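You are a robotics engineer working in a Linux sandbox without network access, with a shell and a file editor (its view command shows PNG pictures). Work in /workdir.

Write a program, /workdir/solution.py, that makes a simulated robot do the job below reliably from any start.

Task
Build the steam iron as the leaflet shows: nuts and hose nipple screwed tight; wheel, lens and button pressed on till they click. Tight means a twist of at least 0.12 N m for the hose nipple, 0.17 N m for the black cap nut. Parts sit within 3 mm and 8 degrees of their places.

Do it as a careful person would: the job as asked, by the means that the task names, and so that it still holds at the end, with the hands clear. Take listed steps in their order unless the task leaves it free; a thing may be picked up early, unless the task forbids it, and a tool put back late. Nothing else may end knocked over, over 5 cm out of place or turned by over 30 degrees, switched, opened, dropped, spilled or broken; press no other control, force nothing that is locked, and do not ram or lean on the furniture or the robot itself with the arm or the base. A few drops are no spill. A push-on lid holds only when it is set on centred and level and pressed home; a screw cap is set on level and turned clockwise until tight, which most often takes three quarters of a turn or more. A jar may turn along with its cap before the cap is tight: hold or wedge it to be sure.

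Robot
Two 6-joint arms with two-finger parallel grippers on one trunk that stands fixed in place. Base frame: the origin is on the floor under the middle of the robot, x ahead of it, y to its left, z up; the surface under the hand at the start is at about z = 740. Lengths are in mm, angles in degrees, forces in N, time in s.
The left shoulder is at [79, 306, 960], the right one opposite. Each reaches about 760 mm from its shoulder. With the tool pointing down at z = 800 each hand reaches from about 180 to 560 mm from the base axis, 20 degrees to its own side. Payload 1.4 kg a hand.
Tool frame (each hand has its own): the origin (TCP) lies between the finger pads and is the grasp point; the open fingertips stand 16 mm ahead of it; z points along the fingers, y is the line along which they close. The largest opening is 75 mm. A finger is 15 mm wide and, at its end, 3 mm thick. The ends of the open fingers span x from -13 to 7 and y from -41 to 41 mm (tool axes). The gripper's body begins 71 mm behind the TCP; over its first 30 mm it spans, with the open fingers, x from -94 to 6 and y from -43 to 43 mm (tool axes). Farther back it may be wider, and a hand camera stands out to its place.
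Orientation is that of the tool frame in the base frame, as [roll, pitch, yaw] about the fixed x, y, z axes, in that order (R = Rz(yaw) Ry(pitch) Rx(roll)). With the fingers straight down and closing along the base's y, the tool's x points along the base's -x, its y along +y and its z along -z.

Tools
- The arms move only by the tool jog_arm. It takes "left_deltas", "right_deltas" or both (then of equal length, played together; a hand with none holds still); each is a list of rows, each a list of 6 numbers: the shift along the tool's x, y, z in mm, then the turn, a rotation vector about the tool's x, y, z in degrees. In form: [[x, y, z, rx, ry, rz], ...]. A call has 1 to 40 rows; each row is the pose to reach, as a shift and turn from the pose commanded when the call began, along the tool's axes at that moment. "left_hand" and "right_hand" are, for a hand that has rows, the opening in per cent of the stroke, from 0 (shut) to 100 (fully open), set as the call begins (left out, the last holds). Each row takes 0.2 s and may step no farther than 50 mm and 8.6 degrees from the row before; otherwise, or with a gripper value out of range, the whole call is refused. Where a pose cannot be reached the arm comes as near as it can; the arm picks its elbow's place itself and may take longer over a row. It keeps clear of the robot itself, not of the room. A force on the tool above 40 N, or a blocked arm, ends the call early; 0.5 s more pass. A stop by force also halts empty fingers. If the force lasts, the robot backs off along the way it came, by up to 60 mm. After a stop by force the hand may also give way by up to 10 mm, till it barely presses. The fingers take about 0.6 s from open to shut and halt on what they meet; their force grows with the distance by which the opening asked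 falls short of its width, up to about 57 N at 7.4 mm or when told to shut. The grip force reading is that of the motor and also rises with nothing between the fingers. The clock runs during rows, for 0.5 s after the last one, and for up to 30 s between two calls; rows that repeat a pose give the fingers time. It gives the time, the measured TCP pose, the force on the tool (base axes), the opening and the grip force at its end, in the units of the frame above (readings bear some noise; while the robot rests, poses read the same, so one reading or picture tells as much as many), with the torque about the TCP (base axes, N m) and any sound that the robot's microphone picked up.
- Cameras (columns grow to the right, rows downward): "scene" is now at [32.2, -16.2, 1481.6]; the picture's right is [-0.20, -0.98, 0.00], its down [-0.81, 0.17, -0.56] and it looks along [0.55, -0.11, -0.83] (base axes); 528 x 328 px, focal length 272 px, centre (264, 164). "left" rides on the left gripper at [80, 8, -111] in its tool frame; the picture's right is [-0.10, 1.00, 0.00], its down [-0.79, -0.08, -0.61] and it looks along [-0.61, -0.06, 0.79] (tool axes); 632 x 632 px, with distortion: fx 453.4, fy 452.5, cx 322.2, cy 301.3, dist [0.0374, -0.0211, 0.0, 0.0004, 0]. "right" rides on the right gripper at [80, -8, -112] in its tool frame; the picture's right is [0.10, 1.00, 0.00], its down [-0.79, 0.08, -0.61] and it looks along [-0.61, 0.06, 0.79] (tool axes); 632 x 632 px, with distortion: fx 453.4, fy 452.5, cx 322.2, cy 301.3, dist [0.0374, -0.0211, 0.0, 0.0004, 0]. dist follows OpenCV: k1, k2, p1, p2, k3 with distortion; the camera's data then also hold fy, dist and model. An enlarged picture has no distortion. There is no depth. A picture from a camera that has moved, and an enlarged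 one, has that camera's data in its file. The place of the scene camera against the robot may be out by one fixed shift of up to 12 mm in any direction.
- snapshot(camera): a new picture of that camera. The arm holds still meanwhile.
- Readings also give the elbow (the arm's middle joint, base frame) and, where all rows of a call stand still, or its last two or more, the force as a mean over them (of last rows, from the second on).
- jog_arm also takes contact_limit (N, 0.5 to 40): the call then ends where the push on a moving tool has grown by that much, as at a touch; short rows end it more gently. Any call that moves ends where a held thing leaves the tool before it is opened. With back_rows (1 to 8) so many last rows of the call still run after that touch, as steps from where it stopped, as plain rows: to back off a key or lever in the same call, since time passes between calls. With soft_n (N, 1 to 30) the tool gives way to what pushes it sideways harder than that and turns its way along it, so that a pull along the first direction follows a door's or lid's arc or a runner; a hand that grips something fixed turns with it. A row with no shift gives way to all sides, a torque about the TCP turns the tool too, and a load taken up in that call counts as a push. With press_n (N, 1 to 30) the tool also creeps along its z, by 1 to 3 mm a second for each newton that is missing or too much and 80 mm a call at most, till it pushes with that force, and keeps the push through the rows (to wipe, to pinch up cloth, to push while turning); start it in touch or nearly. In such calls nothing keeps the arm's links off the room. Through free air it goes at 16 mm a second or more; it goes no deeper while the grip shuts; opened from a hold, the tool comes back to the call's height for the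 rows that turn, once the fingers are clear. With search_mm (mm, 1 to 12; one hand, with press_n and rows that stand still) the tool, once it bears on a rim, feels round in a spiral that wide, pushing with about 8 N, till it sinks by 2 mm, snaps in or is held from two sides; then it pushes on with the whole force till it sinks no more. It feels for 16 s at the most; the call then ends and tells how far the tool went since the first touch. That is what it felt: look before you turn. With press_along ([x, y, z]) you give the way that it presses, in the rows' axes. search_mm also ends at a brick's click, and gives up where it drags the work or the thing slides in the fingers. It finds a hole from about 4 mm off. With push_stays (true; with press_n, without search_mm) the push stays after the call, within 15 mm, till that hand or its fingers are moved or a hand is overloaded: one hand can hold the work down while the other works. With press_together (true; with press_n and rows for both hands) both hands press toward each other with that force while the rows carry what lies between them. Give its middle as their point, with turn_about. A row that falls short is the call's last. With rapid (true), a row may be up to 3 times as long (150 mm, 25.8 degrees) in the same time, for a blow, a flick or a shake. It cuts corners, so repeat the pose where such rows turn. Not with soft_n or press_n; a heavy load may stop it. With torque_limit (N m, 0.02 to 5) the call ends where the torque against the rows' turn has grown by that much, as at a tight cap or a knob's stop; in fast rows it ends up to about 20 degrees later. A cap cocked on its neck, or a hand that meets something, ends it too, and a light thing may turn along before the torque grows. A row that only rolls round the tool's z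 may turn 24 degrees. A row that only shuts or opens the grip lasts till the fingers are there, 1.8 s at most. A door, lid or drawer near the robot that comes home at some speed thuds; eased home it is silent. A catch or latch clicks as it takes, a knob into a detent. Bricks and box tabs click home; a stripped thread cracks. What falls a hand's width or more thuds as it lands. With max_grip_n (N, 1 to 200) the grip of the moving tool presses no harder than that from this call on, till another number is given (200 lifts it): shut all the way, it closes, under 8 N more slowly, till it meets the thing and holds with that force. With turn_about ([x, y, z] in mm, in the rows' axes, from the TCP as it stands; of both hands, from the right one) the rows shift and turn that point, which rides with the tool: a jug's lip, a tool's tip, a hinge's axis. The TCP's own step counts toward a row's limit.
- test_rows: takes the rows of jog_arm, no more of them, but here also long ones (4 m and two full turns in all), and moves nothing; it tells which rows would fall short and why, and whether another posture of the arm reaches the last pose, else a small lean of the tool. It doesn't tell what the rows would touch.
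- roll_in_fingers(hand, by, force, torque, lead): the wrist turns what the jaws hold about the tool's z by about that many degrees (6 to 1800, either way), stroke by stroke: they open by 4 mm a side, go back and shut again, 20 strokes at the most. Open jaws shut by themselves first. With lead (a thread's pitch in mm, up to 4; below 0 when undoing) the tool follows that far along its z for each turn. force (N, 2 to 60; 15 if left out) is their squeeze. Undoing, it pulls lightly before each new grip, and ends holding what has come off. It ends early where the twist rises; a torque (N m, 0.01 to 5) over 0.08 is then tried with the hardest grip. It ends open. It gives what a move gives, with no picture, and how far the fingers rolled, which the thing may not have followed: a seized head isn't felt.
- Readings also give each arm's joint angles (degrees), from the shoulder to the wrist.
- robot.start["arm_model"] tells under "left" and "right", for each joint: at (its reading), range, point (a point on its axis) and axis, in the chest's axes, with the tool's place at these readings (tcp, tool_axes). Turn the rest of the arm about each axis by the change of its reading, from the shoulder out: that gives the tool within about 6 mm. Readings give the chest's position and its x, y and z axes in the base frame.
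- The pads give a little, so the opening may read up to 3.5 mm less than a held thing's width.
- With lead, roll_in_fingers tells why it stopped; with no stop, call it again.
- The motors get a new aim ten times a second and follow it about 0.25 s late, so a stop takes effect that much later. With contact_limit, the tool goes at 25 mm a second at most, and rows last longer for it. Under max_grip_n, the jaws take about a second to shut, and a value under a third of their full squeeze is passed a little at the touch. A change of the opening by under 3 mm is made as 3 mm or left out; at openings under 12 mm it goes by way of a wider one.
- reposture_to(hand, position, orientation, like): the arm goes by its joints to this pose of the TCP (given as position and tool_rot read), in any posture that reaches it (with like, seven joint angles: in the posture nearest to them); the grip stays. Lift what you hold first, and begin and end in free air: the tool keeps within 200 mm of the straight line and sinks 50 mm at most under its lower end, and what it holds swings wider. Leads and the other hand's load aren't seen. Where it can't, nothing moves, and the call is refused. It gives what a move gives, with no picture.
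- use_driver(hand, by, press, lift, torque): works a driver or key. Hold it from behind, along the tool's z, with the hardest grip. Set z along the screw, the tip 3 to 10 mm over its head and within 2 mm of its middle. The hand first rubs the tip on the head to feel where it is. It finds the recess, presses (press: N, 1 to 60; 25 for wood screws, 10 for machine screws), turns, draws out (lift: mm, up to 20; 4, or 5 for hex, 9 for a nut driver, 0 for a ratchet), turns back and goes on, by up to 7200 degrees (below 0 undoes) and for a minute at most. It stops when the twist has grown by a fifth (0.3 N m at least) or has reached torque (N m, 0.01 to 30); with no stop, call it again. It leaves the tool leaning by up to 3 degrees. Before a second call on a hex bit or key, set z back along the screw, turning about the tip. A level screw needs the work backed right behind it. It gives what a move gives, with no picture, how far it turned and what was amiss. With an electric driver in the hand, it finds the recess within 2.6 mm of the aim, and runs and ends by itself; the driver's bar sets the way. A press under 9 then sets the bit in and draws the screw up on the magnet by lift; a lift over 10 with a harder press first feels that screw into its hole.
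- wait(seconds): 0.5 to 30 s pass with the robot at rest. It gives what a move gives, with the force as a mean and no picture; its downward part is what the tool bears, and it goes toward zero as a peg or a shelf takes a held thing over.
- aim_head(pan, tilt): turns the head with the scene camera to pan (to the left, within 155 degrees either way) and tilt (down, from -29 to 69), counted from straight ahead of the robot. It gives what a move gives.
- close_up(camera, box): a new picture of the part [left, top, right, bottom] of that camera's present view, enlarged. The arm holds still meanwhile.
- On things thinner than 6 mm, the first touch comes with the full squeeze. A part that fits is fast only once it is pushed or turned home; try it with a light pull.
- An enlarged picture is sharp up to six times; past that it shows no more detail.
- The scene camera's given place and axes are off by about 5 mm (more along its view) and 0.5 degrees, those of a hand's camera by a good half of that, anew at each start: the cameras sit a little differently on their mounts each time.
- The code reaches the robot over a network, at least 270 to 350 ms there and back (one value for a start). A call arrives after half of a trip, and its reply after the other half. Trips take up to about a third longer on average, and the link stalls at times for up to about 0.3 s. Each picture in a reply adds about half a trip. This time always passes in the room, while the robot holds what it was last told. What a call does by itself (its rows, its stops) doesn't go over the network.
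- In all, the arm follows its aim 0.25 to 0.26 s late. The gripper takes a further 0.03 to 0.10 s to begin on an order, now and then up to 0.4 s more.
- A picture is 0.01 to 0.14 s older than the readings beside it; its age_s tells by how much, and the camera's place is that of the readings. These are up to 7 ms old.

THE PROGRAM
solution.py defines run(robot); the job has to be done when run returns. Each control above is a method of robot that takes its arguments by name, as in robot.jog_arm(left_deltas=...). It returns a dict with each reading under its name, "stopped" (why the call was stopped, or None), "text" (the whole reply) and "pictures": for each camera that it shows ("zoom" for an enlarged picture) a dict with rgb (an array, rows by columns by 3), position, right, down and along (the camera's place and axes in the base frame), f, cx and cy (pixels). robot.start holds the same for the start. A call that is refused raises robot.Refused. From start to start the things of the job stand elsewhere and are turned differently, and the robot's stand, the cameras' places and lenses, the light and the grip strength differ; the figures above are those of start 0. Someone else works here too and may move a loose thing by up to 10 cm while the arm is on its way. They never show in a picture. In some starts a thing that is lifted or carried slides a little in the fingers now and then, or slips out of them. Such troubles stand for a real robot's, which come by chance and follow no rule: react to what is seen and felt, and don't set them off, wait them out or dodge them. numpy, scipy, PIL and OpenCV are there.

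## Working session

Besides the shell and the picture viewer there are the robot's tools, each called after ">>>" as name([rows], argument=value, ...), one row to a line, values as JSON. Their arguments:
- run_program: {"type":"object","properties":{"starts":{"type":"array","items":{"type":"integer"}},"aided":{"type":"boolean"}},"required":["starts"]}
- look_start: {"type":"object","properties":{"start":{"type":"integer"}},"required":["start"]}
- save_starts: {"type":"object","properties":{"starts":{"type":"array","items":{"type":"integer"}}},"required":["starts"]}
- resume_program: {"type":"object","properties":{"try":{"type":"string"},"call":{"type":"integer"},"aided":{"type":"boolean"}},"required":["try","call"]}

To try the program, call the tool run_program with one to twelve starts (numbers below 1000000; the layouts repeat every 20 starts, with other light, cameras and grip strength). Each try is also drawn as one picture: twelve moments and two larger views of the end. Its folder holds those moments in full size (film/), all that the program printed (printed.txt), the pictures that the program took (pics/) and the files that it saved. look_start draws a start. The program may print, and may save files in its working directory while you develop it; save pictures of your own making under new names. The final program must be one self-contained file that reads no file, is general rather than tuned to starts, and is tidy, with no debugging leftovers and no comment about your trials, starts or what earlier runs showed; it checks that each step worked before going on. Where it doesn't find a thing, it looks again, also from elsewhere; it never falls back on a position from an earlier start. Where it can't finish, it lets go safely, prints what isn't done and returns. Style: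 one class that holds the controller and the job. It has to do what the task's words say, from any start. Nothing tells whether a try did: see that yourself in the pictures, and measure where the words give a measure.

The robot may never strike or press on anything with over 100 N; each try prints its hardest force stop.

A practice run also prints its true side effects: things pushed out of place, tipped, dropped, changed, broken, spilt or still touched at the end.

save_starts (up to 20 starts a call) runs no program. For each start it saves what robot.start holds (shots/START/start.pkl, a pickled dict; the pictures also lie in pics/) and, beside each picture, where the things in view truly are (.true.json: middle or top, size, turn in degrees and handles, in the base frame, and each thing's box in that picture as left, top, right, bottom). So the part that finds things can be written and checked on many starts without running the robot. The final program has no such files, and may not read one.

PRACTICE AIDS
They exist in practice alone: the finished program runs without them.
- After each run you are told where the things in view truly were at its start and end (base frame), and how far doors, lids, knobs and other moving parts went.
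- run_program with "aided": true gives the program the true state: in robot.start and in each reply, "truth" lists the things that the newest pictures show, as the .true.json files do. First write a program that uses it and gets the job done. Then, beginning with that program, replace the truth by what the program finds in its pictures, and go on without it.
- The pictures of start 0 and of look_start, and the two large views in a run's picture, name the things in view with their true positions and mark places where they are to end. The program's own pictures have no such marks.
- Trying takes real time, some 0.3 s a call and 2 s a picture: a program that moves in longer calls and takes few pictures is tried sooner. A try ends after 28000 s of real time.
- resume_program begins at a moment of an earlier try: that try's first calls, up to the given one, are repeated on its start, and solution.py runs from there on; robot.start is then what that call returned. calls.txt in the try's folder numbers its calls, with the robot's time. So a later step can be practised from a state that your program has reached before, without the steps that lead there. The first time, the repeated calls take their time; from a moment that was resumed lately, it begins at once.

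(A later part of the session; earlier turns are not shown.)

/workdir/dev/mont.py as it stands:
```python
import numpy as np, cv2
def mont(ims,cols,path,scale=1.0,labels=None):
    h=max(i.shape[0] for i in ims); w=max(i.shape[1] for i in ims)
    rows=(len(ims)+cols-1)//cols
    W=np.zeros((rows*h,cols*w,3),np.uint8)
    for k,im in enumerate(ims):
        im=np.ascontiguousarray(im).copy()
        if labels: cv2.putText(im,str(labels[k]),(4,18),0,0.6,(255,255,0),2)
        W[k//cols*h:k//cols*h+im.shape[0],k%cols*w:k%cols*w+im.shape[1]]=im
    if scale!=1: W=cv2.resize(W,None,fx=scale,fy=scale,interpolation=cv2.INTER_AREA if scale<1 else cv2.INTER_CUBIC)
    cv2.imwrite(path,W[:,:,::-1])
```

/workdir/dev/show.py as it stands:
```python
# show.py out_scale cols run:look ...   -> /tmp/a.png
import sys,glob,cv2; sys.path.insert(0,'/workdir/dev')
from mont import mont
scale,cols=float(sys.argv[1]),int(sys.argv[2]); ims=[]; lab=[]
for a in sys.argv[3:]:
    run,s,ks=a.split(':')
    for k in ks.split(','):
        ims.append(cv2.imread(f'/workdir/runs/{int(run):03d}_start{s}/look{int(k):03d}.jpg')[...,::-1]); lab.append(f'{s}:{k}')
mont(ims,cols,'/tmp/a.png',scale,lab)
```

```bash
cd /workdir && sed -n 20,256p runs/017_start5/log.txt | grep -vE "survey |load moved|look" | cut -c1-200 | awk '/hover|entered|SETBACK|way|stop|station|shift|witness|text|check/ || NR<60' | head -130
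```

```text
  15.1 c23 station cost 43.22 27.62
  15.1 c23 station [412.6  -10.82] 66.07 -> [343.1   19.31] -150.29 edge 207.96 62.21
  15.1 c23 shift 6.03 right 18 30
  46.5 c24    drive right 23 left deg [0.03, 0.45, -0.08, 0.03, 0.7, 0.04] mm [ 2.33 -2.64 -3.2 ] F [-9.8, -6.1, -3.8] w 16.30 q [31, 39, 55, 85, -1, 55]
  50.0 c26    drive right 7 left deg [-0.14, 0.33, 0.1, -0.02, -0.4, 0.1] mm [-1.85  0.96 -2.32] F [-11.3, -5.9, -2.8] w 16.30 q [31, 46, 54, 81, 1, 56]
  52.5 c28    drive right 4 left deg [0.06, 0.16, 1.29, -0.95, -0.06, -0.12] mm [-1.55 -1.14 -6.73] F [2.9, 2.2, 2.8] w 16.30 q [31, 46, 56, 79, 0, 56]
  54.6 c29    drive right 5 left deg [0.0, -0.27, 0.16, -0.05, 0.0, 0.05] mm [ 0.37 -0.17  1.28] F [-7.7, -4.3, -0.3] w 16.30 q [31, 48, 55, 79, 0, 55]
  57.4 c30    drive right 9 left deg [0.06, 0.42, -0.39, 0.15, -0.34, -0.14] mm [-0.44  1.08 -0.85] F [0.2, 0.6, 3.0] w 16.30 q [31, 49, 70, 63, 1, 56]
  59.4 c31    drive right 5 left deg [0.0, 0.0, 0.06, 0.0, -0.04, 0.03] mm [ 0.05 -0.5  -0.2 ] F [-4.9, -3.3, 1.7] w 16.30 q [31, 49, 70, 63, 0, 57]
  62.7 c33    drive right 5 left deg [-0.09, -1.86, -1.48, 1.3, -1.19, -0.29] mm [ 2.88  6.73 19.84] F [-4.1, -0.6, -10.9] w 5.10 q [31, 49, 69, 66, 1, 56]
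  64.7 c34    drive right 5 left deg [0.0, -2.75, 0.14, -0.14, -0.9, 0.16] mm [ 2.95  6.01 19.06] F [7.1, 2.9, -10.8] w 5.10 q [31, 49, 68, 67, 1, 56]
  66.7 c35    drive right 5 left deg [0.0, -2.44, -0.23, 0.0, -0.88, 0.05] mm [ 3.45  5.41 18.68] F [10.4, 5.5, -10.2] w 5.10 q [31, 49, 69, 67, 1, 56]
  68.3 c36    drive right 3 left deg [0.0, -2.41, 0.04, -0.22, -0.73, -0.05] mm [ 3.72  4.77 16.93] F [10.6, 5.7, -9.7] w 5.10 q [31, 48, 69, 67, 1, 57]
  70.0 c37    drive right 3 left deg [0.0, -2.25, -0.07, -0.37, -0.58, -0.26] mm [ 4.91  4.72 16.17] F [8.6, 5.0, -10.4] w 5.10 q [31, 48, 69, 67, 1, 58]
  72.0 c38    drive right 5 left deg [0.0, -2.23, -0.09, -0.41, -1.0, 0.0] mm [ 3.82  5.85 16.43] F [9.2, 5.4, -10.1] w 5.10 q [31, 48, 69, 67, 2, 58]
  80.8 c39    drive right 39 left deg [0.06, -2.2, -0.65, 2.92, 2.03, 0.14] mm [ 1.78 -9.01 23.02] F [14.3, 15.3, -9.6] w 5.30 q [50, 66, 37, 79, -2, -69]
  82.6 c40    drive right 4 left deg [0.05, 0.45, 0.79, 0.5, 1.84, 0.08] mm [-0.86 -8.39 -5.64] F [9.7, 11.3, -1.9] w 5.30 q [50, 63, 43, 74, -2, -69]
  83.8 c41    drive right 1 left deg [0.0, -0.08, 0.0, 0.02, 0.0, 0.0] mm [-0.09 -0.48  0.83] F [1.1, 0.5, -1.4] w 5.30 q [50, 63, 43, 74, -2, -69]
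  88.1 c43    drive right 8 left deg [0.06, -1.68, 1.85, -0.94, 0.0, 0.13] mm [ 0.61 -1.26  5.59] F [8.6, 9.0, 1.4] w 29.30 q [50, 59, 30, 87, -2, -69]
  88.1 c44 shift 3.64 left 6 30
  98.3 c45    drive right 33 left deg [-0.12, 0.17, -0.09, 0.15, -0.26, 0.08] mm [ 1.17  0.89 -0.32] F [2.2, -6.0, 1.4] w 29.30 q [-73, 14, 95, 73, 3, -3]
 104.8 c46    drive left 27 left deg [-0.08, 0.32, 0.07, 1.46, -1.12, -0.23] mm [-1.94  7.26 -1.46] F [-7.8, 8.4, -4.6] w 16.80 q [-41, 44, 48, 84, 1, 34]
 108.4 c48    drive left 7 left deg [0.19, -0.57, 0.24, 0.01, 0.03, 0.22] mm [-0.29  0.85  3.08] F [9.1, -8.2, 1.5] w 16.80 q [-39, 42, 63, 72, 2, 34]
 110.7 c50    drive left 2 left deg [0.07, -0.71, 0.15, -0.03, -0.22, -0.05] mm [-0.08  0.18  4.44] F [9.5, -7.7, 1.1] w 16.80 q [-39, 42, 65, 70, 3, 34]
 113.5 c51    drive left 9 left deg [0.07, 0.4, 0.03, -0.18, 0.01, -0.05] mm [-0.41  0.39 -2.67] F [0.2, -0.1, 2.4] w 16.80 q [-39, 45, 76, 55, 2, 34]
 115.5 c52    drive left 5 left deg [0.0, 0.29, -0.22, 0.13, 0.0, 0.02] mm [ 0.37  0.88 -0.84] F [-3.1, 3.2, 1.2] w 16.80 q [-39, 45, 76, 55, 2, 35]
 118.8 c54    drive left 5 left deg [0.08, -1.27, -1.43, 3.18, 0.04, 0.03] mm [-2.34  2.28 15.4 ] F [-3.3, 2.8, -11.0] w 5.10 q [-39, 45, 74, 57, 2, 34]
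 120.4 c55    drive left 3 left deg [0.0, -2.06, 0.07, 1.77, 0.01, -0.28] mm [-3.35  1.93 14.56] F [5.9, -5.8, -9.4] w 5.10 q [-39, 45, 74, 58, 2, 35]
 122.5 c56    drive left 5 left deg [0.0, -1.94, 0.18, 1.71, 0.19, 0.1] mm [-3.78  2.02 13.17] F [11.8, -9.0, -9.7] w 5.10 q [-39, 44, 74, 58, 2, 34]
 124.1 c57    drive left 3 left deg [0.0, -1.7, -0.06, 1.38, 0.1, -0.1] mm [-1.65  0.76 12.6 ] F [5.2, -4.1, -10.9] w 5.10 q [-39, 44, 74, 58, 2, 34]
 125.7 c58    drive left 3 left deg [0.0, -1.72, 0.0, 1.24, 0.03, -0.06] mm [-1.68  0.45 12.34] F [7.5, -5.3, -11.7] w 5.10 q [-39, 44, 74, 58, 2, 33]
 127.7 c59    drive left 5 left deg [0.0, -1.69, 0.0, 1.2, 0.23, -0.17] mm [-2.02  0.12 11.95] F [7.0, -5.5, -11.6] w 5.10 q [-39, 44, 74, 58, 2, 33]
 130.3 c60    drive left 8 left deg [0.07, -1.03, -0.04, 0.92, 0.53, 0.07] mm [-2.26 -0.68  7.91] F [-11.2, 7.6, -9.3] w 5.10 q [-38, 46, 70, 61, 2, 20]
 132.6 c61    drive left 6 left deg [0.08, 0.02, 0.82, -0.29, 0.53, 0.01] mm [-3.67  1.05 -3.07] F [3.1, -1.6, 1.0] w 5.10 q [-38, 47, 73, 56, 2, 20]
 133.8 c62    drive left 1 left deg [0.0, 0.0, -0.01, 0.0, 0.0, -0.04] mm [-0.85 -0.76 -0.01] F [-1.6, 1.4, -2.0] w 5.10 q [-38, 47, 73, 56, 2, 20]
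 137.4 c64    drive left 7 left deg [-0.08, -0.23, 0.56, -0.39, 0.0, -0.11] mm [-1.42 -1.62 -1.12] F [1.7, -0.1, -1.9] w 29.10 q [-38, 43, 57, 76, 2, 20]
 137.4 c65 way element 0 4.38 left 0 0
 143.9 c66    drive left 22 left deg [-0.06, 0.12, -0.15, -0.17, -0.05, 0.08] mm [ 0.63 -1.56 -0.12] F [-4.0, 0.0, 2.0] w 26.20 q [-4, 71, 35, 71, 3, -7]
 146.4 c68    drive left 3 left deg [0.04, 0.12, 0.08, 0.36, 0.2, -0.28] mm [-2.03 -2.22 -1.01] F [-6.7, -0.6, 0.9] w 26.20 q [-4, 74, 30, 73, 2, -6]
 148.2 c69    drive left 4 left deg [0.04, -1.9, 1.28, -1.09, -0.11, 0.13] mm [ 5.05  0.46 10.47] F [11.6, -1.1, 2.3] w 26.20 q [-4, 77, 31, 71, 3, -7]
 149.8 c70    drive left 3 left deg [0.0, 0.42, 2.85, -0.95, 0.0, -0.17] mm [-10.31   0.16 -15.59] F [6.4, -0.2, 1.1] w 26.20 q [-4, 75, 28, 71, 3, -6]
 151.5 c71    drive left 3 left deg [0.0, -1.34, 1.6, -1.22, 0.0, 0.0] mm [ 3.07 -0.29  4.4 ] F [3.8, 0.0, 0.3] w 26.20 q [-4, 78, 27, 73, 3, -6]
 153.5 c72    drive left 5 left deg [0.0, -0.53, 1.01, -0.11, 0.0, 0.0] mm [-2.56 -0.29  0.64] F [12.0, -0.8, -2.8] w 26.20 q [-4, 78, 26, 73, 3, -6]
 155.6 c73    drive left 5 left deg [0.0, -0.54, 0.8, -0.89, 0.0, 0.0] mm [ 2.48 -0.69  0.67] F [11.0, 0.0, -2.2] w 26.20 q [-4, 78, 26, 74, 3, -6]
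 157.6 c74    text jog_arm stopped in row 6 (left hand): the force on the tool passed its limit at 40 N (the readings are from after the stop); the commanded pose is now the measured one
 158.7 c75    drive left 5 left deg [0.0, -0.72, 0.08, -0.54, 0.0, 0.0] mm [ 4.68 -0.72  5.33] F [1.8, -0.6, 0.4] w 26.20 q [-4, 79, 26, 74, 3, -6]
 165.5 c77    drive left 23 left deg [-0.06, 0.26, -0.83, 0.58, -0.37, -0.38] mm [1.79 0.84 1.68] F [8.2, -10.5, 0.1] w 15.70 q [-51, 41, 61, 75, 3, 5]
 169.1 c79    drive left 3 left deg [-0.09, 0.25, 0.1, 0.55, 0.16, 0.08] mm [-2.03  2.51 -1.82] F [6.9, -6.0, -0.7] w 15.70 q [-52, 40, 63, 74, 2, 4]
 171.1 c80    drive left 5 left deg [0.0, 0.04, -0.27, 0.22, 0.05, 0.0] mm [ 0.65 -0.4   1.1 ] F [-6.9, 7.2, -2.9] w 15.70 q [-52, 40, 64, 74, 3, 4]
 174.7 c81    drive left 13 left deg [-0.09, -0.21, 0.98, -0.45, -0.11, 0.2] mm [-1.49  3.36 -1.84] F [-0.2, 0.2, 1.8] w 15.70 q [-52, 48, 80, 48, 3, 4]
 176.8 c82    drive left 5 left deg [0.0, 0.2, 0.05, 0.2, 0.0, 0.03] mm [ 0.11  1.89 -1.42] F [-1.4, 2.6, 0.9] w 15.70 q [-52, 48, 80, 49, 3, 4]
 178.8 c83    drive left 5 left deg [0.0, 0.06, -0.08, 0.36, 0.0, 0.05] mm [0.92 1.34 0.28] F [-4.2, 4.1, 0.2] w 15.70 q [-52, 48, 80, 49, 3, 4]
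 180.8 c84    drive left 5 left deg [0.0, 0.04, 0.0, 0.32, 0.0, 0.0] mm [ 0.04  1.56 -0.41] F [0.3, -0.3, -2.7] w 15.70 q [-52, 48, 80, 49, 3, 4]
 182.8 c85    drive left 5 left deg [0.0, 0.0, 0.06, 0.06, 0.0, 0.01] mm [ 0.41  0.87 -0.43] F [0.4, 0.0, -2.2] w 15.50 q [-52, 48, 80, 49, 3, 4]
 182.8 c88 hover element 3.58 [[-0.8, 7.5, 16.2], [-0.8, 7.4, 16.4]]
 187.0 c89    drive left 5 left deg [0.0, 0.05, 0.0, 0.27, 0.0, 0.02] mm [ 0.21  1.21 -0.36] F [0.0, -1.3, -1.6] w 15.50 q [-52, 48, 80, 49, 3, 4]
 189.1 c90    drive left 5 left deg [0.0, -0.17, 0.0, -0.01, 0.0, 0.0] mm [ 1.45 -0.11  1.22] F [-4.2, 3.7, 0.3] w 15.50 q [-52, 48, 80, 49, 3, 4]
 189.1 c93 hover element 0.50 [[-0.3, 3.3, 15.2], [-0.3, 3.6, 15.6]]
 193.7 c94    drive left 8 left deg [0.16, 0.96, 1.38, -2.02, -0.2, 0.07] mm [  0.03   4.41 -12.35] F [7.6, -8.7, 2.0] w 15.70 q [-52, 48, 82, 47, 3, 4]
 194.9 c98 entered element 0.35 [[-0.3, 2.3, 8.4], [-0.3, 2.6, 8.6]] False
 204.4 c105 hover element 0.73 [[-0.4, 3.5, 15.1], [-0.4, 4.1, 15.3]]
 210.2 c110 entered element -1.58 [[-0.5, 4.2, 10.6], [-0.5, 3.7, 10.4]] False
 213.7 c111 witness [[   0.      0.79   -0.62]
 226.2 c121 hover element 2.84 [[-0.8, 5.6, 14.0], [-0.9, 5.3, 14.7]]
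 239.4 c130 hover element 1.40 [[-0.3, 3.6, 13.7], [-0.3, 4.1, 14.5]]
 252.5 c139 hover element 1.72 [[-0.3, 4.0, 13.2], [-0.3, 4.1, 14.2]]
 265.7 c148 hover element 1.70 [[-0.3, 4.1, 13.2], [-0.3, 4.0, 14.2]]
 272.4 c154 entered element 0.48 [[-1.1, 2.6, 8.5], [-1.1, 2.6, 8.3]] False
 280.8 c161 hover element 1.01 [[1.6, 2.7, 13.6], [1.6, 2.6, 13.9]]
 287.8 c167 hover element 0.54 [[0.2, 2.8, 15.2], [0.2, 2.6, 14.7]]
 294.6 c173 entered element 0.28 [[-0.5, 2.4, 8.7], [-0.5, 2.5, 8.1]] False
 310.7 c184 hover element 1.30 [[0.3, 4.3, 13.3], [0.3, 3.3, 13.5]]
 319.8 c191 hover element 0.58 [[-0.9, 4.4, 16.4], [-0.9, 3.6, 15.7]]
 326.4 c197 entered element 0.41 [[-0.7, 2.7, 8.6], [-0.7, 2.6, 8.2]] False
 336.7 c205 hover element 1.16 [[-0.8, 3.3, 14.9], [-0.8, 3.4, 14.3]]
 349.8 c214 hover element 0.58 [[-0.4, 2.5, 15.1], [-0.4, 3.0, 14.7]]
 356.4 c220 entered element 0.45 [[-0.3, 2.2, 8.5], [-0.3, 2.7, 8.4]] False
 356.4 c220 SETBACK 0 the element did not go on
 410.2 c249 station cost 25.95 25.95
 410.2 c249 station [348.65  22.78] -149.99 -> [348.65  22.78] -149.99 edge 207.96 5.51
 410.2 c249 way element 0 1.93 right 8 0
 457.8 c267 SETBACK 0 the fingers did not get down to the element
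```

```bash
cd /workdir && sed -n 318,332p runs/017_start3/log.txt | cut -c1-230; python3 dev/show.py 0.7 1 17:3:54,57,58 17:8:80
```

```text
 575.5 c311 hover wheel 1.71 [[0.7, 1.3, 13.8]]
 580.3 c312    drive left 5 left deg [0.0, -0.02, -0.07, 0.26, 0.0, 0.01] mm [-0.11  0.99  0.68] F [0.4, -0.9, 0.8] w 30.50 q [-44, 27, 105, 41, 8, 40]
 582.4 c313    drive left 5 left deg [0.0, 0.01, -0.07, 0.02, -0.04, -0.29] mm [-0.17 -0.05  0.13] F [0.8, -1.2, -0.2] w 30.50 q [-44, 27, 105, 41, 8, 39]
 582.4 c316   look 54 1.1s [0.8  0.65] left hand moved [ 0.16 -0.06  0.28  0.    0.01  0.04] sole0:0.71/194 whee0:0.59/96 post0:0.79/25 cove0:0.82/326 sole1:0.76/248 whee1:0.65/220 cove1:0.84/263 sole2:0.81/235 cove2:0.72/393
 582.4 c316      load moved [ 0.02  0.02  0.01  0.09 -0.02  0.  ]
 582.4 c316 hover wheel 0.30 [[2.0, 2.2, 13.6]]
 587.8 c317    drive left 7 left deg [-0.06, 1.2, 1.01, -1.8, -0.28, 0.4] mm [ -1.37   1.03 -10.7 ] F [1.1, -2.0, 13.0] w 30.50 q [-44, 28, 105, 41, 9, 40]
 592.9 c320    drive left 1 left deg [0.0, 0.04, -0.02, 0.0, -0.0, 0.0] mm [ 0.08  0.37 -0.22] F [-0.8, 1.5, -1.3] w 30.50 q [-44, 28, 106, 38, 10, 40]
 592.9 c323   look 55 1.1s [0.8 0.2] left hand moved [0.4  0.54 0.26 0.02 0.08 0.13] sole0:0.74/216 whee0:0.20/88 post0:0.79/19 cove0:0.82/314 sole1:0.76/225 whee1:0.18/192 cove1:0.84/224 sole2:0.81/236 cove2:0.72/393
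 592.9 c323      load moved [ 0.67  0.7  -0.97  0.27  0.04 -0.  ]
 592.9 c323   look 56 1.5s [0.8 0.2] left hand moved [0.4  0.54 0.26 0.02 0.08 0.13] sole0:0.74/216 whee0:0.20/88 post0:0.79/19 cove0:0.82/314 sole1:0.76/225 whee1:0.18/192 cove1:0.84/224 sole2:0.81/236 cove2:0.72/393
 592.9 c323      load moved [ 0.67  0.7  -0.97  0.27  0.04 -0.  ]
 592.9 c323   look 57 1.3s [0.77 0.28] left hand moved [0.25 0.12 0.25 0.04 0.08 0.12] sole0:0.73/217 whee0:0.28/65 post0:0.82/19 ther0:0.46/19 cove0:0.82/326 sole1:0.76/228 whee1:0.17/150 ther1:0.43/50 cove1:0.82/258 sole2:0.81/2
 592.9 c323      load moved [  1.17  -8.76 -12.76  -6.34  -0.55   0.  ]
 592.9 c323 entered wheel 2.37 [[9.4, 1.8, 4.8]] False
```

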